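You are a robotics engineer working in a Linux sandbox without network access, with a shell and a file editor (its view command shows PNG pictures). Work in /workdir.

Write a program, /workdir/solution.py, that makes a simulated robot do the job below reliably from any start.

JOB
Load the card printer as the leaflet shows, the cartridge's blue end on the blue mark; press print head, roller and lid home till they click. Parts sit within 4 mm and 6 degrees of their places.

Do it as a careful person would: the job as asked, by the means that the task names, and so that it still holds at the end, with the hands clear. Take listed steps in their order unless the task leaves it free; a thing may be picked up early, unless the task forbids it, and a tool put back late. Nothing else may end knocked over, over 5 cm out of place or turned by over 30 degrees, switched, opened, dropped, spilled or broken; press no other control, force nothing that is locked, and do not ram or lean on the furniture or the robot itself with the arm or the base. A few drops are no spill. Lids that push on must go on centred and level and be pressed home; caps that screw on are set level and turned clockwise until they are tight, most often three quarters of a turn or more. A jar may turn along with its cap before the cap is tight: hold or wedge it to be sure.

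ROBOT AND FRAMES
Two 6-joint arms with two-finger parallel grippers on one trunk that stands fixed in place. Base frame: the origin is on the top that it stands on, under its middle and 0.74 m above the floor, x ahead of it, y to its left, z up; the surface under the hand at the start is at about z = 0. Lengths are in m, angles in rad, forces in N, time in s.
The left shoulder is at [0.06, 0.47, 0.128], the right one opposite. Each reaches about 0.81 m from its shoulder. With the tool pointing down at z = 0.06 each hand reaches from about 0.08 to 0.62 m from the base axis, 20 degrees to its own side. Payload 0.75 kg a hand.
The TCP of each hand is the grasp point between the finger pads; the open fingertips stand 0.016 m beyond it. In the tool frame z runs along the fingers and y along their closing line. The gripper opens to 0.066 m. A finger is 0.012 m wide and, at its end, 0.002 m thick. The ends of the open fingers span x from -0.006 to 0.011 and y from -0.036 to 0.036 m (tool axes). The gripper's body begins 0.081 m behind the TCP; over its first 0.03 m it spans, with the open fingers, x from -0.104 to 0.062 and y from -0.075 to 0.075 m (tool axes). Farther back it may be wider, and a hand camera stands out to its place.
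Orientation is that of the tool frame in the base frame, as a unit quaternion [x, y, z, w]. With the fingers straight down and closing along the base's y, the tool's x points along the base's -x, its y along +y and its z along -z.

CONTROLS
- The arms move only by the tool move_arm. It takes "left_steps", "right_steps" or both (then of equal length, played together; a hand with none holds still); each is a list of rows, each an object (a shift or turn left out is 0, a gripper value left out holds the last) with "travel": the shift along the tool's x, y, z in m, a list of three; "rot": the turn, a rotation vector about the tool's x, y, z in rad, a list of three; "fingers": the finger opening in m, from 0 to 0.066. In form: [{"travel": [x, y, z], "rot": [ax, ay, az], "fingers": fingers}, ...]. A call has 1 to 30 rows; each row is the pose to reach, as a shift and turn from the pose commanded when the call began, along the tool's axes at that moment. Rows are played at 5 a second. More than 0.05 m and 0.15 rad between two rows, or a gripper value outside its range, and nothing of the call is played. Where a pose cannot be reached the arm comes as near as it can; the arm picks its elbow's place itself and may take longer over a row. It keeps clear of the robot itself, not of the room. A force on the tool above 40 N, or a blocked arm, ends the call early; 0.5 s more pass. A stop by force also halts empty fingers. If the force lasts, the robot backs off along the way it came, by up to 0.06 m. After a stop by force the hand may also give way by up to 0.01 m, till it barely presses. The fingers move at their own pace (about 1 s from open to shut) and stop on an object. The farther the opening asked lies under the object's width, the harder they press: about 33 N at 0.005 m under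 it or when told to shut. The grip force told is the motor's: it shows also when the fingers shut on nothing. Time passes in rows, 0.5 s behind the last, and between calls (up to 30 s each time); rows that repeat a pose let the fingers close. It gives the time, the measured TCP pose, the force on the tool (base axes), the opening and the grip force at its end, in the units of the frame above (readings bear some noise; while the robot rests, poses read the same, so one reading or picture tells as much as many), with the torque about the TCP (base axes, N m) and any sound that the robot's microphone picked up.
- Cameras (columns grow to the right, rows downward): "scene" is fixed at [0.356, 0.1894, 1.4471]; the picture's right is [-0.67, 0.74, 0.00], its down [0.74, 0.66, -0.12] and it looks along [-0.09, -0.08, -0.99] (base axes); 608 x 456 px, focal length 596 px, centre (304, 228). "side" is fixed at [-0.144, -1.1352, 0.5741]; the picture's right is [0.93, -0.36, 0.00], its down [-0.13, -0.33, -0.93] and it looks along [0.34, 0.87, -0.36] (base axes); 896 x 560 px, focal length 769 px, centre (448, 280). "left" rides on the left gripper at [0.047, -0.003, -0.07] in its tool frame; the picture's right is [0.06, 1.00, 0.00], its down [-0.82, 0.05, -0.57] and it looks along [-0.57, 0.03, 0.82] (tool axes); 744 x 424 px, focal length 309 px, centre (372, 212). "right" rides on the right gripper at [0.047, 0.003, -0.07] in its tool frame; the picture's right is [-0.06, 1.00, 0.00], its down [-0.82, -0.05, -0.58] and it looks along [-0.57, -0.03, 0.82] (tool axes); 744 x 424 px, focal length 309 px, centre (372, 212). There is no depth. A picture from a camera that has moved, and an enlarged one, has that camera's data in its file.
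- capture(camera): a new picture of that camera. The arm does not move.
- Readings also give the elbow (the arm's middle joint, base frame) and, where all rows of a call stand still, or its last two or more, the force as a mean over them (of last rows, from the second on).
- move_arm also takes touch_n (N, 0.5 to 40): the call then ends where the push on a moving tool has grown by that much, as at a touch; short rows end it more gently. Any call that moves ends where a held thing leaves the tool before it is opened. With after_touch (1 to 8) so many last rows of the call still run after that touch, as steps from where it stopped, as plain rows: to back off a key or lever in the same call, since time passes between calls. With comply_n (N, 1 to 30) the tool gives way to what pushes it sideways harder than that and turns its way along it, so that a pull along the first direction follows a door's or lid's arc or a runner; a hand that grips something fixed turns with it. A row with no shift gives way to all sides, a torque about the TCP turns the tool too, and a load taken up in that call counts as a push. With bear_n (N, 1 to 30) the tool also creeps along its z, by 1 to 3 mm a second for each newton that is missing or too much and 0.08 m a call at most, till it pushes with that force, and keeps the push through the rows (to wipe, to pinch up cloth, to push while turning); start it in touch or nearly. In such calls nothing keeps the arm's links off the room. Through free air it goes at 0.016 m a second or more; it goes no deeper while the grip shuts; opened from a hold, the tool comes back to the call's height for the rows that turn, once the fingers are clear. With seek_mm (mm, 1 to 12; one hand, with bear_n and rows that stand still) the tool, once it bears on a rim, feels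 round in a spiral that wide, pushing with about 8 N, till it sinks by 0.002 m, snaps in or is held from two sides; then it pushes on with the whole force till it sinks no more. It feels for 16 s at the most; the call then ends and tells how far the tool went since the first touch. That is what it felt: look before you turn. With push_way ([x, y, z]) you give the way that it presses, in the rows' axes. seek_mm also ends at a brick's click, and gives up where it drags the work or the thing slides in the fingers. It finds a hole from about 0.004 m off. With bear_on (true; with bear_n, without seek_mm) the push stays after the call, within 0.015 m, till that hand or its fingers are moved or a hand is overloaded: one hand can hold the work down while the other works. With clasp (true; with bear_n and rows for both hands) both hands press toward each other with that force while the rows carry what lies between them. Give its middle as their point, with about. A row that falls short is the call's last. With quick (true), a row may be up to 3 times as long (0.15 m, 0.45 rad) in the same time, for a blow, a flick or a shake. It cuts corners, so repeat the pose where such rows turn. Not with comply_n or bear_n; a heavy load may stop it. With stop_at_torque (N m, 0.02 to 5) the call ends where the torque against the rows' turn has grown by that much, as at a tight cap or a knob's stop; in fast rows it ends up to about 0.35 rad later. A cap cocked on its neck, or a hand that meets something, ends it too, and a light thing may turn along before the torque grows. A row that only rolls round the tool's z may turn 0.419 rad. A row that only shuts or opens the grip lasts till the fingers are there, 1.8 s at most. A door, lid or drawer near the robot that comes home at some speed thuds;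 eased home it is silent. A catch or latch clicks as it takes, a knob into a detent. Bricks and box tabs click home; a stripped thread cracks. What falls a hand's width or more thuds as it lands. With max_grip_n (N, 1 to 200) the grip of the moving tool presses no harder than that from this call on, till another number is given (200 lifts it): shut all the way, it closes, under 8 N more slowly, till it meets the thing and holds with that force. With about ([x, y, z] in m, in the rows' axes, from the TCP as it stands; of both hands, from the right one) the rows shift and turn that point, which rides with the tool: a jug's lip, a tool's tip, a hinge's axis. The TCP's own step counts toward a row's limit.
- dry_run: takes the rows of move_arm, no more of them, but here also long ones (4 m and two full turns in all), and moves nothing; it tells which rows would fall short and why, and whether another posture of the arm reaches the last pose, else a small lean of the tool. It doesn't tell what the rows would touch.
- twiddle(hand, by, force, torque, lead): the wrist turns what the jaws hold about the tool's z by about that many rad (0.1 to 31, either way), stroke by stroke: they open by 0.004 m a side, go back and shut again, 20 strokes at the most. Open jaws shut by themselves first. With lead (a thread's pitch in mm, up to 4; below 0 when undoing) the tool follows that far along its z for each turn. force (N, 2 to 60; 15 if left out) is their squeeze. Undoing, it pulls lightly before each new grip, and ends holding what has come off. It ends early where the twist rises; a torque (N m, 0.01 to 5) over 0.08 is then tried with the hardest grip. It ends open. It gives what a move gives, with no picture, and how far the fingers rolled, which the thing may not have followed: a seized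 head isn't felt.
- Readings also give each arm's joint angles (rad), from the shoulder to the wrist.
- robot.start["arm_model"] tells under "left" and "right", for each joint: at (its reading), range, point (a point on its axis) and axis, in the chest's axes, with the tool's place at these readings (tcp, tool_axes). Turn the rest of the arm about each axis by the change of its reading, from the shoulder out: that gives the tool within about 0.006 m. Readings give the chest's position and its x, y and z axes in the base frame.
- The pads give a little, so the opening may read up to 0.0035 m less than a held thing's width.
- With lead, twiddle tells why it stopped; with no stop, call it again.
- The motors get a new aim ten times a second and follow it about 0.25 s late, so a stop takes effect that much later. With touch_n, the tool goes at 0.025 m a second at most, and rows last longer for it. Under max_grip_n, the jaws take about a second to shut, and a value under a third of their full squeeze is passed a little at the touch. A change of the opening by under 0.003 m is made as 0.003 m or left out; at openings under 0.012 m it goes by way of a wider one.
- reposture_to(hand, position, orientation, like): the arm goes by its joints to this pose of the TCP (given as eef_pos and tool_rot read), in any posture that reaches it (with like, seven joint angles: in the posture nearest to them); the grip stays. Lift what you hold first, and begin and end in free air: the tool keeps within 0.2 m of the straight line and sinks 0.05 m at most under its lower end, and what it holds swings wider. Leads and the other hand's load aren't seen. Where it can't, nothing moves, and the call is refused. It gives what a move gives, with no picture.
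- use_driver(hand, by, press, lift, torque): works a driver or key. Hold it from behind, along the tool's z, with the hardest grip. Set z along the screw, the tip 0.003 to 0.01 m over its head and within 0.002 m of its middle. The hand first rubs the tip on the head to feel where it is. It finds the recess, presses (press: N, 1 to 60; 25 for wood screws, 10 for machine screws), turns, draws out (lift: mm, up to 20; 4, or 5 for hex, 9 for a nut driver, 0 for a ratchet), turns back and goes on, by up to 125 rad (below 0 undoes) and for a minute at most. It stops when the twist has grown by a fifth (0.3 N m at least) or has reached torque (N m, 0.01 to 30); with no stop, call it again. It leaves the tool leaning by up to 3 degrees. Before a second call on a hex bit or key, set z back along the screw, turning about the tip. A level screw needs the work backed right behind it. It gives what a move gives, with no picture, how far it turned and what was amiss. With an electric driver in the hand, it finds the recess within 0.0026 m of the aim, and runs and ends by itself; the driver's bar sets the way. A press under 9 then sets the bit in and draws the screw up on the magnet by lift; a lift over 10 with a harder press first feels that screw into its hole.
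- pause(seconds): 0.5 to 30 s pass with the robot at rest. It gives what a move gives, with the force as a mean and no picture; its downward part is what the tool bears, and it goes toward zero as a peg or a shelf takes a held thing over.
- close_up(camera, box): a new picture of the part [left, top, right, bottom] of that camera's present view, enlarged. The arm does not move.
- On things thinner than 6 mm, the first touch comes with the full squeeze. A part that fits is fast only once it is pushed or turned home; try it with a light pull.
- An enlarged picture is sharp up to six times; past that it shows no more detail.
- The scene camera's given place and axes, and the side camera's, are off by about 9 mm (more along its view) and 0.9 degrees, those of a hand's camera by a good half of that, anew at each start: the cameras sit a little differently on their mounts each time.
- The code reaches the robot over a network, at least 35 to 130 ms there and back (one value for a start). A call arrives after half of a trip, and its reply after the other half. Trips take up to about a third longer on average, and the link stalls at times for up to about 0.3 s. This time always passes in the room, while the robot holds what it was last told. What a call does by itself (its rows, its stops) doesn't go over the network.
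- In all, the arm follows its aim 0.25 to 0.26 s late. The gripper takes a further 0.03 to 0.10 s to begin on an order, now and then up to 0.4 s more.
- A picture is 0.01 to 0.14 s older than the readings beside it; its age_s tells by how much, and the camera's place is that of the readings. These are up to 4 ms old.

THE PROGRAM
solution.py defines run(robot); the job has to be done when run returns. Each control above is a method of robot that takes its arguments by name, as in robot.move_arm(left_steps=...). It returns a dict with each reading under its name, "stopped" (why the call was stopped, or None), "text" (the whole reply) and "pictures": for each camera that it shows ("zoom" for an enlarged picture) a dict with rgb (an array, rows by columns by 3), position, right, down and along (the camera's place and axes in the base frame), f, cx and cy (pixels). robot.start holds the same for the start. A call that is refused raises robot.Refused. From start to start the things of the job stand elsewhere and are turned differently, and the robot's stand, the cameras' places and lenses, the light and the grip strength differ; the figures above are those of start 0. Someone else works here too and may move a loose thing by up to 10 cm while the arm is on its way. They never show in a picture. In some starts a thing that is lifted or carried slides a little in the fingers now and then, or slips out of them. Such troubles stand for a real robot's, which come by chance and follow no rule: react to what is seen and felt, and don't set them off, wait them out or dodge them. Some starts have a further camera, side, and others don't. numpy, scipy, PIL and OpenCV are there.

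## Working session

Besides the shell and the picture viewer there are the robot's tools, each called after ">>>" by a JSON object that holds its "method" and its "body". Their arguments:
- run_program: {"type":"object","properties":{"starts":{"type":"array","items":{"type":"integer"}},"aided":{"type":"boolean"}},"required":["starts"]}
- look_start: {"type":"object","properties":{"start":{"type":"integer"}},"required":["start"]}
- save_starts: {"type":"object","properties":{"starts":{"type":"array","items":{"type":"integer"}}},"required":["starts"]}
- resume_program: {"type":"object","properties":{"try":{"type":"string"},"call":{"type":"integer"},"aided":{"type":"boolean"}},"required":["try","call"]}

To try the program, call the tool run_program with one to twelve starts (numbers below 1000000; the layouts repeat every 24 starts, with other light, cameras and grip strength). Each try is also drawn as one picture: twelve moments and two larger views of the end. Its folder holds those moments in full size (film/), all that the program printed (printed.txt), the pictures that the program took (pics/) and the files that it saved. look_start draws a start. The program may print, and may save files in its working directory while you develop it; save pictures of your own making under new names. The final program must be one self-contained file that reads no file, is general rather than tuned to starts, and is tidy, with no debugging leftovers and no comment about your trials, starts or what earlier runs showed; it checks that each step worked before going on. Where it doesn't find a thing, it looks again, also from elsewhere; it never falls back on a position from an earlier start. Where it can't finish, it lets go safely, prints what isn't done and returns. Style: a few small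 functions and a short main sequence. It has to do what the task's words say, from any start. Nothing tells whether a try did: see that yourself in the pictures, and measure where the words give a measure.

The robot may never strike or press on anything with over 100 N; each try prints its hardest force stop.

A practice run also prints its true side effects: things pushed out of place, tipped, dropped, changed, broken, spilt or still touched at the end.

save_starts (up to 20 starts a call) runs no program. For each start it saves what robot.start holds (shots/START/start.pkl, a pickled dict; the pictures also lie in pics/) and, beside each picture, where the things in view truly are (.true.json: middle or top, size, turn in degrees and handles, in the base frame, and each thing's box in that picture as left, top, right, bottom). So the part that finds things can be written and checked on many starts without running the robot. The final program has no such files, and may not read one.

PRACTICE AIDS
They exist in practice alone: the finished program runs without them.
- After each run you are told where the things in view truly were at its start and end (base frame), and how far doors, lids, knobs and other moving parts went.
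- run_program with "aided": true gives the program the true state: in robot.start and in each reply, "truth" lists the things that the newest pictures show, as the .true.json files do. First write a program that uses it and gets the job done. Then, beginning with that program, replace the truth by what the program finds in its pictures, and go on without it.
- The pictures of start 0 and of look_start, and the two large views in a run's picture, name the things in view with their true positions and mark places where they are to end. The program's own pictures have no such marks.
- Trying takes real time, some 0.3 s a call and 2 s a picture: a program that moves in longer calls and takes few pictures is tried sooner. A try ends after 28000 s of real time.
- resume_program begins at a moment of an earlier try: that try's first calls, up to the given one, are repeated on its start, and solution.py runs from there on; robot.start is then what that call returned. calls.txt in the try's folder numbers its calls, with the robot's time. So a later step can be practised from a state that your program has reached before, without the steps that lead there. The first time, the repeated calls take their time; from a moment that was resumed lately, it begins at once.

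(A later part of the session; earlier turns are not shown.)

```bash
cd /workdir && cat src/a_geometry.py src/b_shapes.py
```

```text
"""Load the card printer: print head, roller, cartridge, lid, hopper, card pack, weight."""
import collections
import functools
import itertools

import cv2
import numpy as np
from numpy.linalg import inv, norm
from scipy.spatial.transform import Rotation

MM, DEG = 1e-3, np.pi / 180
EYE = np.eye(4)


# ---------------------------------------------------------------- poses and kinematics

def shift(x=0., y=0., z=0.):
    T = np.eye(4)
    T[:3, 3] = x, y, z
    return T


def turn(axis, angle):
    i, j = (axis + 1) % 3, (axis + 2) % 3
    T = np.eye(4)
    T[i, i] = T[j, j] = np.cos(angle)
    T[j, i] = np.sin(angle)
    T[i, j] = -T[j, i]
    return T


def twist(x):
    T = shift(*x[:3])
    T[:3, :3] = Rotation.from_rotvec(x[3:]).as_matrix()
    return T


def untwist(T):
    return np.r_[T[:3, 3], Rotation.from_matrix(T[:3, :3]).as_rotvec()]


def gap(A, B):
    """Shift and turn, in base axes, that take pose A to pose B."""
    return np.r_[B[:3, 3] - A[:3, 3], untwist(B @ inv(A))[3:]]


def moved(T, x):
    return shift(*T[:3, 3]) @ twist(x) @ shift(*-T[:3, 3]) @ T


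def between(A, B, share):
    return moved(A, gap(A, B) * share)


def spreads(mm, degrees):
    """Three shifts and three turns, from one figure for all or one for each."""
    return np.r_[np.ones(3) * mm * MM, np.ones(3) * degrees * DEG]


def adjoint(T):
    R = T[:3, :3]
    return np.block([[R, np.cross(T[:3, 3], R.T).T], [np.zeros((3, 3)), R]])


def apply(T, points):
    return points @ T[:3, :3].T + T[:3, 3]


def unit(v):
    return v / (norm(v, axis=-1, keepdims=True) + 1e-12)


SIDE = {'left': 1, 'right': -1}
DOWN = turn(1, np.pi)
FLANGE = shift(0.1997) @ turn(1, np.pi / 2)
LOWEST = np.array([-1.0, -1.6, 0.6, -1.9, 0.3, -2.9])
HIGHEST = np.array([2.0, 1.12, 2.85, 1.9, 2.1, 2.9])


def links(side, q):
    steps = (shift(0.06, 0.47 * side, 0.128) @ turn(2, -side * q[0]), turn(1, q[1]),
             shift(0.06, 0, 0.3) @ turn(1, q[2] - np.pi / 2), shift(0.2) @ turn(0, -side * q[3]),
             shift(0.1) @ turn(1, q[4]), turn(0, -side * q[5]), FLANGE)
    return list(itertools.accumulate(steps, np.matmul))


def tool_pose(side, q):
    return links(side, q)[-1]


def jacobian(side, q):
    """How the joints shift and turn the tool, in base axes about the base's origin."""
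    frames = links(side, q)
    axes = np.array([F[:3, k] * (1 if k == 1 else -side) for F, k in zip(frames, (2, 1, 1, 0, 1, 0))])
    return np.vstack([np.cross([F[:3, 3] for F in frames[:6]], axes).T, axes.T])


def joint_angles(side, T):
    """The elbow-up posture for each tool pose in T; a stretched arm where it is too far."""
    F = np.moveaxis(T @ inv(FLANGE), (-2, -1), (0, 1))
    x, y, z = F[0, 3] - 0.06, F[1, 3] - 0.47 * side, F[2, 3] - 0.128
    upper, crook = np.hypot(0.06, 0.3), np.arctan2(0.06, 0.3)
    bend = np.arccos(np.clip((x * x + y * y + z * z - upper ** 2 - 0.09) / (0.6 * upper), -1, 1))
    waist, elbow = np.arctan2(y, x), bend + crook
    shoulder = np.arctan2(np.hypot(x, y), z) - np.arctan2(0.3 * np.sin(bend), upper + 0.3 * np.cos(bend)) - crook
    out, across = np.cos(waist) * F[0] + np.sin(waist) * F[1], np.cos(waist) * F[1] - np.sin(waist) * F[0]
    c, s = np.sin(shoulder + elbow), -np.cos(shoulder + elbow)
    along, up = c * out - s * F[2], s * out + c * F[2]
    return np.stack([-side * waist, shoulder, elbow, -side * np.arctan2(across[0], -up[0]),
                     np.arccos(np.clip(along[0], -1, 1)), -side * np.arctan2(along[1], along[2])], -1)


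def corners(x, y, z):
    return MM * np.array(list(itertools.product(x, y, z)), float)


def wedge(*ends):
    """Eight corners of a piece of finger from its two ends: z, x and y of the inner side, x and y of the outer."""
    return MM * np.array([(x, y, z) for z, *sides in ends for xs, y in (sides[:2], sides[2:]) for x in xs])


PAD = shift(3.5 * MM, 0, 13 * MM)
KNUCKLE, ROOT = (-36, (-20, 27), 5, (-12, 19), 24.5), (-52, (-25, 32), 2, (-17, 24), 27)
FINGER = [wedge((15.7, (-1.5, 8.5), 0, (-1.5, 8.5), 2), KNUCKLE), wedge(KNUCKLE, ROOT),
          wedge(ROOT, (-78, (-25, 30), 2, (-17, 22), 27))]
HAND = [corners((-21, 21), (-75, 75), (-106, -78)), corners((20, 63), (-15, 15), (-102, -77)),
        corners((-112, -20), (-28, 28), (-145, -93)), corners((-32, 32), (-38, 38), (-230, -100))]
LIMBS = [(0, corners((-75, 75), (-75, 75), (-128, 25))), (1, corners((-25, 45), (-30, 30), (0, 325))),
         (2, corners((-30, 290), (-35, 35), (-28, 28)))]


def finger_pieces(width):
    return [(piece + [0, width / 2, 0]) * [1, g, 1] for piece in FINGER for g in (-1, 1)]


def arm_pieces(side, q, width):
    """The whole arm as convex pieces of eight corners."""
    frames = links(side, q)
    return ([apply(frames[-1], piece) for piece in finger_pieces(width) + HAND]
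            + [apply(frames[i], piece) for i, piece in LIMBS])
# ---------------------------------------------------------------- what the things look like

# Bounds on log(red / green), log(green / blue) and log(brightness / the table's), after white balance.
COLOURS = {
    'table': ((-0.30, -0.05), (0.03, 0.28), (-0.9, 0.6)),
    'green': ((-3.0, -0.42), (0.18, 3.0), (-3, 3)),
    'yellow': ((-0.08, 0.33), (0.55, 4.0), (-3, 3)),
    'orange': ((0.32, 0.95), (0.38, 4.0), (-3, 3)),
    'red': ((0.45, 3.0), (-0.15, 0.36), (-3, 3)),
    'blue': ((-1.2, -0.2), (-2.0, -0.3), (-3, 3)),
    'slate': ((-0.36, -0.05), (-0.34, -0.08), (-1.5, 0.15)),
    'white': ((-0.05, 0.12), (-0.1, 0.14), (-0.25, 3)),
    'grey': ((-0.09, 0.12), (-0.14, 0.08), (-1.6, 0.5)),
    'dark': ((-0.12, 0.12), (-0.16, 0.10), (-3, -0.3)),
}
ANY, BEHIND = len(COLOURS), len(COLOURS) + 1
TINT = {name: i for i, name in enumerate(COLOURS)} | {None: ANY}


def span(half, middle=0):
    return middle - half, middle + half


class Shape:
    """A thing as coloured boxes, with points every `pitch` along its edges. Sizes are given in mm."""

    def __init__(self, pitch):
        self.pitch, self.edges = pitch, np.zeros((0, 14))
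        self.boxes, self.tints = np.zeros((0, 2, 3)), []

    def edge(self, a, b, faces=(0, 0, 1, 0, 0, 1), radius=0, weight=1):
        a, b = np.array(a, float), np.array(b, float)
        n = max(1, round(norm(b - a) / self.pitch))
        points = a + (0.04 + 0.92 * (np.arange(n)[:, None] + 0.5) / n) * (b - a)
        rest = np.tile(np.r_[unit(b - a), faces, radius * MM, weight], (n, 1))
        self.edges = np.vstack([self.edges, np.hstack([points * MM, rest])])

    def rectangle(self, x, y, z, weight=1):
        corners = [(x[0], y[0], z), (x[1], y[0], z), (x[1], y[1], z), (x[0], y[1], z)]
        for i in range(4):
            self.edge(corners[i - 1], corners[i], weight=weight)

    def box(self, x, y, z, colour=None):
        self.boxes = np.concatenate([self.boxes, np.sort([x, y, z]).T[None] * MM])
        self.tints.append(TINT[colour])

    def block(self, x, y, z, colour=None, radius=0, joined='', weight=1):
        """A box with its edges, but for those of the faces in `joined` (x, y, z: low; X, Y, Z: high)."""
        self.box(x, y, z, colour)
        ends, axes = np.sort([x, y, z]), np.eye(3)
        for k, a, b in itertools.product(range(3), (0, 1), (0, 1)):
            i, j = (k + 1) % 3, (k + 2) % 3
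            if 'xyzXYZ'[i + 3 * a] not in joined and 'xyzXYZ'[j + 3 * b] not in joined:
                p = axes[i] * ends[i, a] + axes[j] * ends[j, b]
                faces = np.r_[axes[i] * (2 * a - 1), axes[j] * (2 * b - 1)]
                self.edge(p + axes[k] * ends[k, 0], p + axes[k] * ends[k, 1], faces, radius, weight)

    def walls(self, y, hx, hy, thick, z, colour):
        for g in (-1, 1):
            self.box((g * hx, g * (hx + thick)), span(hy + thick, y), z, colour)
            self.box(span(hx + thick), (y + g * hy, y + g * (hy + thick)), z, colour)

    def socket(self, y, hx, hy, z, thick, colour):
        """A low frame with a bevel inside; z holds the heights of its foot, bevel and top."""
        self.walls(y, hx, hy, thick, z[:2], colour)
        self.walls(y, hx + thick - 1, hy + thick - 1, 1, z[1:], colour)
        for grow, height, weight in ((0, z[0], 1), (0, z[1], 0.5), (thick, z[0], 1), (thick, z[2], 1)):
            self.rectangle(span(hx + grow), span(hy + grow, y), height, weight)

    def bounds(self):
        return np.array([self.boxes[:, 0].min(0), self.boxes[:, 1].max(0)])

    def outline(self, eye):
        """Edge points as seen from `eye`: on the rounded edge, on the sharp one, direction, weight."""
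        sharp, along, n1, n2 = (self.edges[:, i:i + 3] for i in (0, 3, 6, 9))
        radius, weight = self.edges[:, 12:13], self.edges[:, 13]
        sight = unit(eye - sharp)
        a, b = (n1 * sight).sum(1), (n2 * sight).sum(1)
        out = unit(np.cross(along, sight))
        out = np.where((a * b < 0)[:, None], out * np.sign((out * (n1 + n2)).sum(1))[:, None], unit(n1 + n2))
        crease = np.where(a * b < 0, 1, np.clip(1 - radius[:, 0] / (2 * MM), 0, 1))
        return sharp + radius * (out - n1 - n2), sharp, along, weight * crease * (np.maximum(a, b) > 0)

    def cast(self, eye, points, grow=0.):
        """For rays from `eye`: where each first meets a box (1 is at its point), and that box's colour."""
        slope = 1 / (points - eye + 1e-12)
        near, far = -np.inf, np.inf
        for k in range(3):
            a = (self.boxes[:, 0, k] - grow - eye[k]) * slope[:, k:k + 1]
            b = (self.boxes[:, 1, k] + grow - eye[k]) * slope[:, k:k + 1]
            near, far = np.maximum(near, np.minimum(a, b)), np.minimum(far, np.maximum(a, b))
        near = np.where((near < far) & (far > 0), near, np.inf)
        first = near.min(1)
        return first, np.where(np.isinf(first), BEHIND, np.array(self.tints)[near.argmin(1)])


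FLOOR, BAY, HEAD_Y, ROLLER_Y, TRAY_Y = 60.6, 65, 85, -3, -110


def printer_shape():
    s = Shape(7)
    s.block(span(75), span(175), (2, 60), 'white', 8, weight=0.3)
    s.block(span(68), span(104, BAY), (60, 98.5), joined='z')
    s.boxes, s.tints = s.boxes[:1], s.tints[:1]
    s.walls(BAY, 58, 94, 10, (60, 98.5), 'white')
    s.walls(BAY, 58, 94, 4.1, (98.5, 105), 'dark')
    s.walls(BAY, 58, 94, 6.1, (98.5, 99), 'dark')
    s.box(span(58), span(94, BAY), (60, FLOOR), 'dark')
    s.box(span(32), span(48, TRAY_Y), (60, 60.3), 'dark')
    for grow, z in ((0, 98.5), (0, 105), (4.1, 105), (6.1, 98.5)):
        s.rectangle(span(58 + grow), span(94 + grow, BAY), z, 0.5)
    for y, colour in ((HEAD_Y - 40, 'blue'), (HEAD_Y + 40, 'orange')):
        s.box(span(20), span(14, y), (60, FLOOR + 0.3), colour)
        s.rectangle(span(20), span(14, y), FLOOR + 0.3, 3)
    s.socket(HEAD_Y, 30.5, 12.5, (FLOOR, 64.5, 67.8), 3.1, 'green')
    s.socket(ROLLER_Y, 33.5, 10.5, (FLOOR, 64.5, 67.8), 3.1, 'yellow')
    s.socket(HEAD_Y, 38.5, 60.5, (FLOOR, 67.7, 72), 3.1, 'dark')
    s.socket(TRAY_Y, 31.6, 47.6, (60.2, 66, 72), 3.1, 'dark')
    return s


def head_shape():
    s = Shape(2.5)
    s.block(span(12), span(30), (0, 9), None, 0.5)
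    s.block(span(6), span(14), (7, 29), 'green', 2, 'z', 2)
    s.rectangle(span(6), span(14), 9.3, 2)
    for y in (-27, -23, -19, 19, 23, 27):
        s.block(span(10), span(0.8, y), (9, 14.2), joined='z', weight=0.3)
    return s


def roller_shape():
    s = Shape(2.5)
    s.block(span(10), span(33), (18.7, 21.8), 'yellow', 0.6)
    s.block(span(6), span(14), (20, 43.8), 'yellow', 2, 'z')
    for g in (-1, 1):
        s.block(span(10), (30 * g, 33 * g), (0, 18.7), 'yellow', 0.6, 'Z')
        s.box(span(5.5 + 1.8 * g), span(30), span(5.5 - 1.8 * g, 9.4))
        for k in (-1, 1):
            s.edge((8 * g, -29, 9.4 + 8 * k), (8 * g, 29, 9.4 + 8 * k), (g, 0, 0, 0, 0, k), 8, 0.4)
    return s


def cartridge_shape():
    s = Shape(4)
    for g, colour in ((-1, 'blue'), (1, 'orange')):
        s.block((35 * g, 38 * g), span(60), (0, 38), None, 0.8, weight=0.6)
        s.block(span(38), (22 * g, 58 * g), (38, 41), colour, 0.8)
    s.block(span(38), span(7), (38, 41), 'grey', 0.8)
    s.block(span(17), span(6), (39, 62), 'grey', 2, 'z')
    s.box(span(35), span(52), (12, 35))
    return s


def plate_shape(x, y, thick, radius, tab, top, colour, pitch):
    s = Shape(pitch)
    s.block(span(x), span(y), (0, thick), colour, radius)
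    if tab:
        s.block(span(6), span(tab), (thick - 2, top), colour, 2, 'z')
    return s


def hopper_shape():
    s = Shape(4)
    s.block(span(31), span(47), (0, 3), 'grey', joined='yY')
    for g, k in itertools.product((-1, 1), (-1, 1)):
        s.block((28 * k, 31 * k), (22 * g, 47 * g), (0, 50), 'grey', joined='yY'[g > 0] + 'Z')
        s.block((30.3 * k, 31 * k), (22 * g, 47 * g), (50, 56), 'grey', joined='Xx'[k > 0] + 'z')
    for g in (-1, 1):
        s.block(span(31), (44 * g, 47 * g), (0, 50), 'grey', joined='Yy'[g > 0] + 'Z')
        s.block(span(31), (46.3 * g, 47 * g), (50, 56), 'grey', joined='Yy'[g > 0] + 'z')
        s.edge((-28, 44 * g, 3), (28, 44 * g, 3))
    return s


def fingers_shape(width):
    s = Shape(2)
    s.box(span(1), span(1), (-80, -79))
    for g in (-1, 1):
        for a, b, weight in (((8.5, 0, 15.7), (-1.4, 0, 15.7), 3), ((-1.4, 0, 15.7), (-17.4, 4.4, -30), 1),
                             ((8.5, 1.9, 15.7), (16.7, 19.7, -25), 1)):
            s.edge(*(np.add([a, b], [0, width / MM / 2, 0]) * [1, g, 1]), (0, 0, -1, 0, 0, -1), weight=weight)
    return s


def leaflet_shape():
    s = Shape(12)
    s.block(span(150), span(210), (-2, 0), 'white', joined='z')
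    return s


SHAPES = {'printer': printer_shape(), 'head': head_shape(), 'roller': roller_shape(), 'cartridge': cartridge_shape(),
          'lid': plate_shape(68, 104, 32, 0.1, 30, 56, 'slate', 6), 'hopper': hopper_shape(),
          'pack': plate_shape(27, 43, 30, 0.4, 0, 0, 'white', 4),
          'weight': plate_shape(26, 42, 10, 1.5, 18, 34, 'red', 4), 'leaflet': leaflet_shape()}

# The ways in which each thing rests on a level top, and the colour by which it is first picked out.
RESTS = {name: [EYE] for name in SHAPES} | {
    'head': [shift(z=12 * MM) @ turn(1, 90 * DEG), EYE], 'roller': [shift(z=10 * MM) @ turn(1, 90 * DEG), EYE],
    'leaflet': [shift(z=0.133) @ turn(1, -60 * DEG)]}
KEY_COLOUR = {'printer': None, 'leaflet': None, 'lid': ['slate'], 'cartridge': ['blue', 'orange'], 'weight': ['red'],
              'roller': ['yellow'], 'head': ['green'], 'pack': ['white'], 'hopper': ['grey', 'white']}
POLE = corners((-48, 48), (-48, 48), (0, 80))
```

```bash
cd /workdir && cat src/c_vision.py src/d_belief.py src/e_arm.py
```

```text
# ---------------------------------------------------------------- finding things in pictures

def table_colour(rgb, fallback):
    r, g, b = pixels = rgb[::3, ::3].reshape(-1, 3).T.astype(float)
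    green = (g > 1.035 * r) & (g < 1.3 * r) & (g > 1.1 * b) & (g < 1.4 * b) & (g > 70) & (g < 245)
    return np.median(pixels[:, green], axis=1) if green.mean() > 0.06 else fallback


class View:
    """One picture of the named camera, made ready for matching. `free` marks what nothing hides."""

    def __init__(self, camera, rgb, f, centre, table, free=None):
        self.camera, self.rgb, self.f, self.centre, self.table = camera, rgb, f, np.array(centre), table
        self.free = np.ones(rgb.shape[:2], np.uint8) if free is None else free
        smooth = cv2.GaussianBlur(rgb.astype(np.float32), (0, 0), 0.7)
        self.tone = np.sqrt(smooth / 255 + 0.02)
        gains = np.array([0.87, 1, 0.89]) * table[1] / table
        glare = (smooth.max(2) > 232) & (smooth.min(2) > np.clip(1.2 * table[2], 195, 235))
        r, g, b = np.log(np.where(glare[..., None], 255, smooth * gains) + 10).transpose(2, 0, 1)
        cues = (r - g, g - b, (r + g + b) / 3 - np.log(0.92 * table[1] + 10))
        self.colours = np.ones((BEHIND + 1,) + g.shape, np.float32)
        for layer, bounds in zip(self.colours, COLOURS.values()):
            for cue, (low, high), soft in zip(cues, bounds, (0.07, 0.07, 0.25)):
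                layer *= np.clip(0.7 + np.minimum(cue - low, high - cue) / soft, 0, 1)
        self.smaller = {}

    def pixels(self, points):
        return self.centre + self.f * points[..., :2] / np.maximum(points[..., 2:], 1e-3)

    def rays(self, uv):
        return np.concatenate([(uv - self.centre) / self.f, np.ones_like(uv[..., :1])], -1)

    def at(self, uv):
        h, w = self.free.shape
        return np.round(uv[..., 1]).astype(int).clip(0, h - 1), np.round(uv[..., 0]).astype(int).clip(0, w - 1)

    def shows(self, uv, hidden_too=False):
        inside = (uv > 2).all(-1) & (uv < np.array(self.free.shape[::-1]) - 3).all(-1)
        return inside & (hidden_too | (self.free[self.at(uv)] > 0))

    def blank(self, points, grow=3):
        """Mark the outline of these points (camera frame) as hidden."""
        ahead, behind = points[points[:, 2] > 0.005], points[points[:, 2] <= 0.005]
        if len(ahead) == 0:
            return
        cuts = [a + (b - a) * (a[2] - 0.005) / (a[2] - b[2]) for a in ahead for b in behind]
        hull = cv2.convexHull(self.pixels(np.array([*ahead, *cuts])).clip(-30000, 30000).astype(np.int32))
        cv2.fillConvexPoly(self.free, hull, 0)
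        cv2.polylines(self.free, [hull], True, 0, 2 * grow)

    def shrunk(self, k):
        """This view at 1/k of its size, with a map of edges for each of eight directions."""
        if k not in self.smaller:
            h, w = np.array(self.free.shape) // k
            rgb, free = (cv2.resize(a[:h * k, :w * k], (w, h), interpolation=cv2.INTER_AREA)
                         for a in (self.rgb, self.free))
            small = View(self.camera, rgb, self.f / k, (self.centre + 0.5) / k - 0.5, self.table, free)
            gx, gy = cv2.Sobel(small.tone, -1, 1, 0) / 4, cv2.Sobel(small.tone, -1, 0, 1) / 4
            slopes = [norm(gx * np.cos(a) + gy * np.sin(a), axis=2) for a in np.arange(8) * np.pi / 8]
            clear = [(slopes[i] - slopes[i - 4] - 0.01).clip(0).astype(np.float32) for i in range(8)]
            small.edges = [cv2.GaussianBlur(cv2.dilate(g / (g + 0.04), np.ones((3, 3))), (0, 0), 0.8) for g in clear]
            self.smaller[k] = small
        return self.smaller[k]


def seen_edges(shape, view, M, others=(), whole=False):
    """The shape's edge points that show at pose M (camera frame): points, pixels, normals, weights."""
    eye = inv(M)[:3, 3]
    points, sharp, along, weight = shape.outline(eye)
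    ahead = apply(M, points)
    uv = view.pixels(ahead)
    k = np.flatnonzero((weight > 0) & (ahead[:, 2] > 0.02) & (whole | view.shows(uv)))
    k = k[shape.cast(eye, sharp[k], -0.25 * MM)[0] > 1]
    for other, B in others:
        k = k[other.cast(inv(B)[:3, 3], apply(inv(B), ahead[k]), MM)[0] > 1]
    step = unit(view.pixels(apply(M, points[k] + along[k] * MM)) - uv[k])
    return points[k], uv[k], step[:, ::-1] * [-1, 1], weight[k]


def tints_at(shape, view, M, uv):
    return shape.cast(inv(M)[:3, 3], apply(inv(M), view.rays(uv)))[1]


def edge_candidates(shape, view, M, uv, normal, reach):
    """Across each edge point: the offsets (pixels) of the likeliest edges in the picture, and how likely they are."""
    steps = np.arange(-reach - 2, reach + 3)
    line = uv[:, None] + steps[:, None] * normal[:, None]
    beside = normal[:, None, ::-1] * [2, -2]
    tone = sum(cv2.remap(view.tone, (line + k * beside).astype(np.float32), None, cv2.INTER_LINEAR,
                         borderMode=cv2.BORDER_REPLICATE) for k in (-1, 0, 1)) / 3
    slope = norm(tone[:, 2:] - tone[:, :-2], axis=2)
    before, here, after = slope[:, :-2], slope[:, 1:-1], slope[:, 2:]
    peak = (here >= before) & (here > after)
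    offsets = steps[2:-2] + peak * 0.5 * (after - before) / np.maximum(2 * here - before - after, 1e-6)
    a, b = (tints_at(shape, view, M, uv + k * normal)[:, None] for k in (-2, 2))
    rows, columns = view.at(line)
    like_a, like_b = view.colours[a, rows, columns], view.colours[b, rows, columns]
    side_a = np.where((a >= ANY) & (b < ANY), 1 - 0.8 * like_b[:, :-4], like_a[:, :-4])
    side_b = np.where((b >= ANY) & (a < ANY), 1 - 0.8 * like_a[:, 4:], like_b[:, 4:])
    likely = peak * ((here - 0.012) / (here + 0.03)).clip(0) * (0.35 + 0.65 * side_a) * (0.35 + 0.65 * side_b)
    best = np.argsort(-likely, axis=1)[:, :5]
    return np.take_along_axis(offsets, best, 1), np.take_along_axis(likely, best, 1), np.where(a == b, 0.5, 1)[:, 0]


def fit(shape, view, M, prior, doubt, others, reaches):
    """Lay the shape's edges on the picture's, from pose M (camera frame); `doubt` is the covariance of the prior pose.

    Gives the pose, a score and the information that the picture holds on the pose.
    """
    stiff, random = inv(doubt), np.random.default_rng(0)
    for reach in reaches:
        points, uv, normal, weight = seen_edges(shape, view, M, others)
        if len(points) < 12:
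            return M, 0., 0 * stiff
        offsets, likely, worth = edge_candidates(shape, view, M, uv, normal, reach)
        weight = weight * worth
        ahead = apply(M, points)
        push = np.c_[normal, -(normal * ahead[:, :2]).sum(1) / ahead[:, 2]] * view.f / ahead[:, 2:] @ M[:3, :3]
        J, away = np.c_[push, np.cross(points, push)], untwist(inv(prior) @ M)
        weight *= min(1, 60 / weight.sum())
        spread = np.linalg.cholesky(inv(J.T @ J / len(J) * 6 / (0.45 * reach) ** 2 + stiff))
        x = random.normal(size=(40 if reach > 3 else 1, 6)) @ spread.T
        x[0] = 0
        for blur in np.r_[np.geomspace(max(0.25 * reach, 0.8), 0.8, 7), 0.8]:
            match = likely * np.exp(-0.5 * ((offsets - (x @ J.T)[..., None]) / blur) ** 2)
            share = weight[:, None] * match / (match.sum(2, keepdims=True) + 0.15) / blur ** 2
            H = (J.T * share.sum(2)[:, None]) @ J + stiff
            x = np.linalg.solve(H, ((share * offsets).sum(2) @ J - stiff @ away)[..., None])[..., 0]
        best = np.argmax(0.5 * np.log(match.sum(2) + 0.15) @ weight - 0.5 * ((x + away) @ stiff * (x + away)).sum(1))
        M = M @ twist(x[best])
    return M, match[best].max(1) @ weight / weight.sum(), H[best] - stiff


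def apparent_size(shape, view, M):
    return min(norm(np.diff(shape.bounds(), axis=0)) * view.f / norm(apply(M, shape.bounds().mean(0))), 500)


def slide(shape, view, M, radius, others=(), behind='table'):
    """Slide the shape's picture at pose M by up to `radius` (m at its distance): the best score and pixel shift."""
    k = max(1, int(apparent_size(shape, view, M) / 70))
    small = view.shrunk(k)
    r = int(min(radius * small.f / max(apply(M, shape.bounds().mean(0))[2], 0.05), 60)) + 1
    _, uv, normal, weight = seen_edges(shape, small, M, others, True)
    near = np.flatnonzero((uv > -r).all(1) & (uv < np.array(small.free.shape[::-1]) + r).all(1))
    uv, normal, weight = (a[near[::1 + len(near) // 300]] for a in (uv, normal, weight))
    if len(uv) < 12:
        return -1., np.zeros(2)
    spots = np.vstack([uv + s * normal for s in (-2.5, 2.5)] + [uv[::2] + s * normal[::2] for s in (-7, 7)])
    tints = tints_at(shape, small, M, spots)
    tints[tints == BEHIND] = TINT[behind]
    bins = np.round(np.arctan2(normal[:, 1], normal[:, 0]) / np.pi * 8).astype(int) % 8
    layers = [(small.edges[b], uv[bins == b], weight[bins == b] / weight.sum(), 0.3) for b in set(bins)]
    groups = set(tints) - {ANY}
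    layers += [(small.colours[t], spots[tints == t], np.full((tints == t).sum(), 1 / (tints == t).sum() / len(groups)),
                0.5 if t == TINT[behind] else 0.25) for t in groups]
    low = np.floor(spots.min(0)).astype(int) - r - 1
    extent = tuple(int(v) for v in np.ceil(spots.max(0)).astype(int) + r + 2 - low)
    window = np.float32([[1, 0, -low[0]], [0, 1, -low[1]]])
    free = cv2.warpAffine(small.free, window, extent) > 0
    total = 0
    for layer, where, share, unseen in layers:
        layer = np.where(free, cv2.warpAffine(layer, window, extent), np.float32(unseen))
        for (u, v), s in zip(np.round(where).astype(int) - low - r, share.astype(np.float32)):
            total = total + s * layer[v:v + 2 * r + 1, u:u + 2 * r + 1]
    v, u = np.unravel_index(total.argmax(), total.shape)
    return total[v, u] / 2, k * np.array([u - r, v - r], float)


def nudged(shape, view, M, doubt, by):
    """The likeliest pose whose picture lies `by` pixels from that of pose M."""
    middle = shape.bounds().mean(0)
    goal = view.pixels(apply(M, middle)) + by
    for _ in range(2):
        here = view.pixels(apply(M, middle))
        J = np.array([view.pixels(apply(M @ twist(x), middle)) - here for x in np.eye(6) * 1e-5]).T * 1e5
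        M = M @ twist(doubt @ J.T @ np.linalg.solve(J @ doubt @ J.T + np.eye(2), goal - here))
    return M


def search(shape, view, guesses, doubt, others=(), behind='table', keep=3):
    """The best match near any of the guessed poses (camera frame): its score, pose and information."""
    middle = shift(*shape.bounds().mean(0))
    lever = adjoint(inv(middle))[:3]
    radius = 2 * np.sqrt(np.linalg.eigvalsh(lever @ doubt @ lever.T)[-1])
    slid = sorted((slide(shape, view, M, radius, others, behind) + (M,) for M in guesses), key=lambda s: -s[0])
    best = (0., guesses[0], np.zeros((6, 6)))
    for _, by, M in slid[:keep]:
        reach = int(np.clip(apparent_size(shape, view, M) / 18, 4, 14))
        M, edges, information = fit(shape, view, nudged(shape, view, M, doubt, by), M, doubt, others, (reach, reach, 4, 3))
        score = 0.5 * edges + 0.5 * slide(shape, view, M, 0, others, behind)[0]
        if score > best[0]:
            best = (score, M, information)
    return best
# ---------------------------------------------------------------- where everything is

class Belief:
    """A Kalman filter over a tree of frames: the things, the cameras, and the errors of the arms' readings."""

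    SLACK, BLUR = spreads(0.7, 0.15), spreads(0.4, 0.2)

    def __init__(self):
        self.parent, self.local, self.slot, self.readings, self.offsets = {}, {}, {}, {}, {}
        self.P = np.zeros((0, 0))

    def put(self, name, parent, local, sigma):
        """Set a frame anew in its parent; `sigma` holds its doubt in the parent's axes."""
        if name not in self.slot:
            self.slot[name], self.P = slice(len(self.P), len(self.P) + 6), np.pad(self.P, (0, 6))
        k, axes = self.slot[name], np.kron(np.eye(2), local[:3, :3])
        self.parent[name], self.local[name] = parent, local
        self.P[k], self.P[:, k] = 0, 0
        self.P[k, k] = axes.T @ np.diag(np.square(sigma)) @ axes

    def loosen(self, name, sigma, pivot=EYE):
        """Allow for a frame having moved by about `sigma`, in the axes of a pivot that is given in its own."""
        self.P[self.slot[name], self.slot[name]] += adjoint(pivot) * np.square(sigma) @ adjoint(pivot).T

    def add_arm(self, hand, q, camera):
        self.put(hand + ' base', None, EYE, spreads((5, 4, 2), 0.2))
        self.put(hand + ' joints', None, EYE, [0.018, 0.008, 0.01, 0.045, 0.025, 0.035])
        self.put(hand, hand + ' base', EYE, self.SLACK)
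        self.put(hand + ' camera', hand, inv(tool_pose(SIDE[hand], q)) @ camera, spreads(4.5, 0.5))
        self.readings[hand], self.offsets[hand] = q, np.zeros(6)

    def read(self, hand, q):
        """Take new joint readings; what was known of the hand's slack fades with the way gone."""
        kept, k = np.exp(-norm(q - self.readings[hand]) / 0.6), self.slot[hand]
        self.readings[hand], self.local[hand] = q, twist(kept * untwist(self.local[hand]))
        self.P[k] *= kept
        self.P[:, k] *= kept
        self.P[k, k] += np.diag((1 - kept ** 2) * self.SLACK ** 2)

    def locate(self, name):
        """A frame's pose in the base frame, and how the errors shift and turn it there."""
        if name is None:
            return EYE, np.zeros((6, len(self.P)))
        T, G = self.locate(self.parent[name])
        if name in SIDE:
            q = self.readings[name] + self.offsets[name]
            G[:, self.slot[name + ' joints']] = adjoint(T) @ jacobian(SIDE[name], q)
            T = T @ tool_pose(SIDE[name], q)
        T = T @ self.local[name]
        G[:, self.slot[name]] = adjoint(T)
        return T, G

    def pose(self, name):
        return self.locate(name)[0]

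    def relate(self, name, frame):
        """A frame's pose in another, and how the errors move it there, in its own axes."""
        (T, G), (C, F) = self.locate(name), self.locate(frame)
        return inv(C) @ T, adjoint(inv(T)) @ (G - F)

    def expect(self, name, frame):
        M, J = self.relate(name, frame)
        return M, J @ self.P @ J.T

    def learn(self, name, camera, M, information, blur=1, limit=30):
        """Take in a pose that a camera saw, unless it is too unlikely."""
        expected, J = self.relate(name, camera)
        news = untwist(inv(expected) @ M)
        blur = np.diag((blur * self.BLUR) ** 2 + (0.05 * np.repeat([norm(news[:3]), norm(news[3:])], 3)) ** 2)
        W = information @ inv(np.eye(6) + (blur + J @ self.P @ J.T) @ information)
        self.surprise = news @ W @ news
        if self.surprise > limit:
            return False
        gain = self.P @ J.T @ W
        self.P = self.P - gain @ J @ self.P
        self.P, change = (self.P + self.P.T) / 2, gain @ news
        for frame, k in self.slot.items():
            self.local[frame] = self.local[frame] @ twist(change[k])
        for hand in SIDE:
            self.offsets[hand] = self.offsets[hand] + change[self.slot[hand + ' joints']]
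        return True

    def posture(self, hand, T):
        """The joint readings at which the tool is truly at T."""
        T = inv(self.local[hand + ' base']) @ T @ inv(self.local[hand])
        return joint_angles(SIDE[hand], T) - self.offsets[hand]

    def tool(self, hand, q):
        return self.local[hand + ' base'] @ tool_pose(SIDE[hand], q + self.offsets[hand]) @ self.local[hand]
# ---------------------------------------------------------------- moving a soft arm

class Trouble(Exception):
    """A step did not work."""


YIELD = 1 / np.array([72, 255, 235, 65, 72, 12])
FRICTION = MM * np.array([4.5, 11, 7, 2, 1.5, 5.5])
OPEN = 0.066


def read_posture(reply, hand):
    T = shift(*reply[hand + '_eef_pos'])
    T[:3, :3] = Rotation.from_quat(reply[hand + '_tool_rot']).as_matrix()
    return joint_angles(SIDE[hand], T)


def strides(side, a, b, step):
    """Postures from a (left out) to b, at most `step` apart in the tool's place and three times that in rad."""
    for n in itertools.count(1):
        postures = np.linspace(a, b, n + 1)
        poses = [tool_pose(side, q) for q in postures]
        if max(norm(untwist(inv(A) @ B) / [1, 1, 1, 3, 3, 3]) for A, B in zip(poses, poses[1:])) < step:
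            return list(postures[1:])


class Arm:
    """Commands joint postures ahead of sag and friction, and learns what its commands still miss by."""

    def __init__(self, robot, belief, hand):
        self.robot, self.belief, self.hand, self.side = robot, belief, hand, SIDE[hand]
        self.q = self.goal = read_posture(robot.start, hand)
        self.width, self.heard = robot.start[hand + '_width'], ''
        self.way, self.doubt = np.zeros(6), 9.
        self.aim = self.order(self.q, 0)

    def order(self, q, push):
        """The command that holds posture q while the pads push down with `push` newtons."""
        tool, J = tool_pose(self.side, q), jacobian(self.side, q)
        loads = ((apply(tool, np.array([-0.01, 0, -0.16])), 9.5), ((tool @ PAD)[:3, 3], -push))
        torque = sum(J.T @ np.r_[0, 0, up, np.cross(point, [0, 0, up])] for point, up in loads)
        return q + FRICTION * self.way + YIELD * torque

    def follow(self, postures, push=0., free=True, **options):
        """Go through the postures; `free` says that nothing is touched at the end."""
        orders, start = [self.aim], self.q
        for q, force in zip(postures, np.ones(len(postures)) * push):
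            self.way = np.where(abs(q - self.goal) > 0.5 * MM, np.sign(q - self.goal), self.way)
            self.goal = q
            orders += strides(self.side, orders[-1], self.order(q, force), 0.032)
        for i in range(1, len(orders), 26):
            if self.play(orders[i:i + 26], **options):
                self.goal, self.way, self.doubt = self.q, np.zeros(6), 9.
                self.aim = self.order(self.q, 0)
                raise Trouble(f'the {self.hand} arm was stopped: {self.reply["stopped"]}')
        self.doubt += 0.5 + 2 * norm(self.q - start)
        if free:
            self.doubt /= 1 + self.doubt
            self.aim = self.aim + self.doubt * (self.order(self.q, 0) - self.aim)

    def play(self, orders, fingers=None, **options):
        back = inv(tool_pose(self.side, self.aim))
        steps = [untwist(back @ tool_pose(self.side, q)) for q in orders]
        rows = [{'travel': list(x[:3]), 'rot': list(x[3:])} | ({} if fingers is None else {'fingers': fingers})
                for x in steps]
        self.reply = self.robot.move_arm(**{self.hand + '_steps': rows}, **options)
        self.aim, self.q = orders[-1], read_posture(self.reply, self.hand)
        self.width, self.heard = self.reply[self.hand + '_width'], self.heard + self.reply['text']
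        self.belief.read(self.hand, self.q)
        return self.reply['stopped']

    def grip(self, opening, **options):
        before = np.inf
        while abs(self.width - opening) > 1.5 * MM and abs(self.width - before) > 0.3 * MM:
            before = self.width
            self.play([self.aim] * 3, fingers=opening, **options)

    def line(self, T, step=0.015, **options):
        """Take the tool straight to T."""
        A = self.belief.tool(self.hand, self.goal)
        n = 1 + int(norm(gap(A, T) / [1, 1, 1, 3, 3, 3]) / step)
        self.follow([self.belief.posture(self.hand, between(A, T, min(i / n, 1))) for i in range(1, n + 2)], **options)

    def settle(self, T, tolerance, rise=0.012, tries=6):
        """Come down to T with all joints on the move, again and again till the tool rests close enough."""
        for _ in range(tries):
            goal = self.belief.posture(self.hand, T)
            back = self.belief.posture(self.hand, shift(z=rise) @ T) - goal
            back = np.where(back < 0, -1, 1) * np.maximum(abs(back), 0.012)
            self.follow([goal + share * back for share in (1, 1, 0.66, 0.33, 0, 0)])
            if norm(gap(self.belief.tool(self.hand, self.q), T)[:3] * [1, 1, 0.5]) < tolerance:
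                break
```

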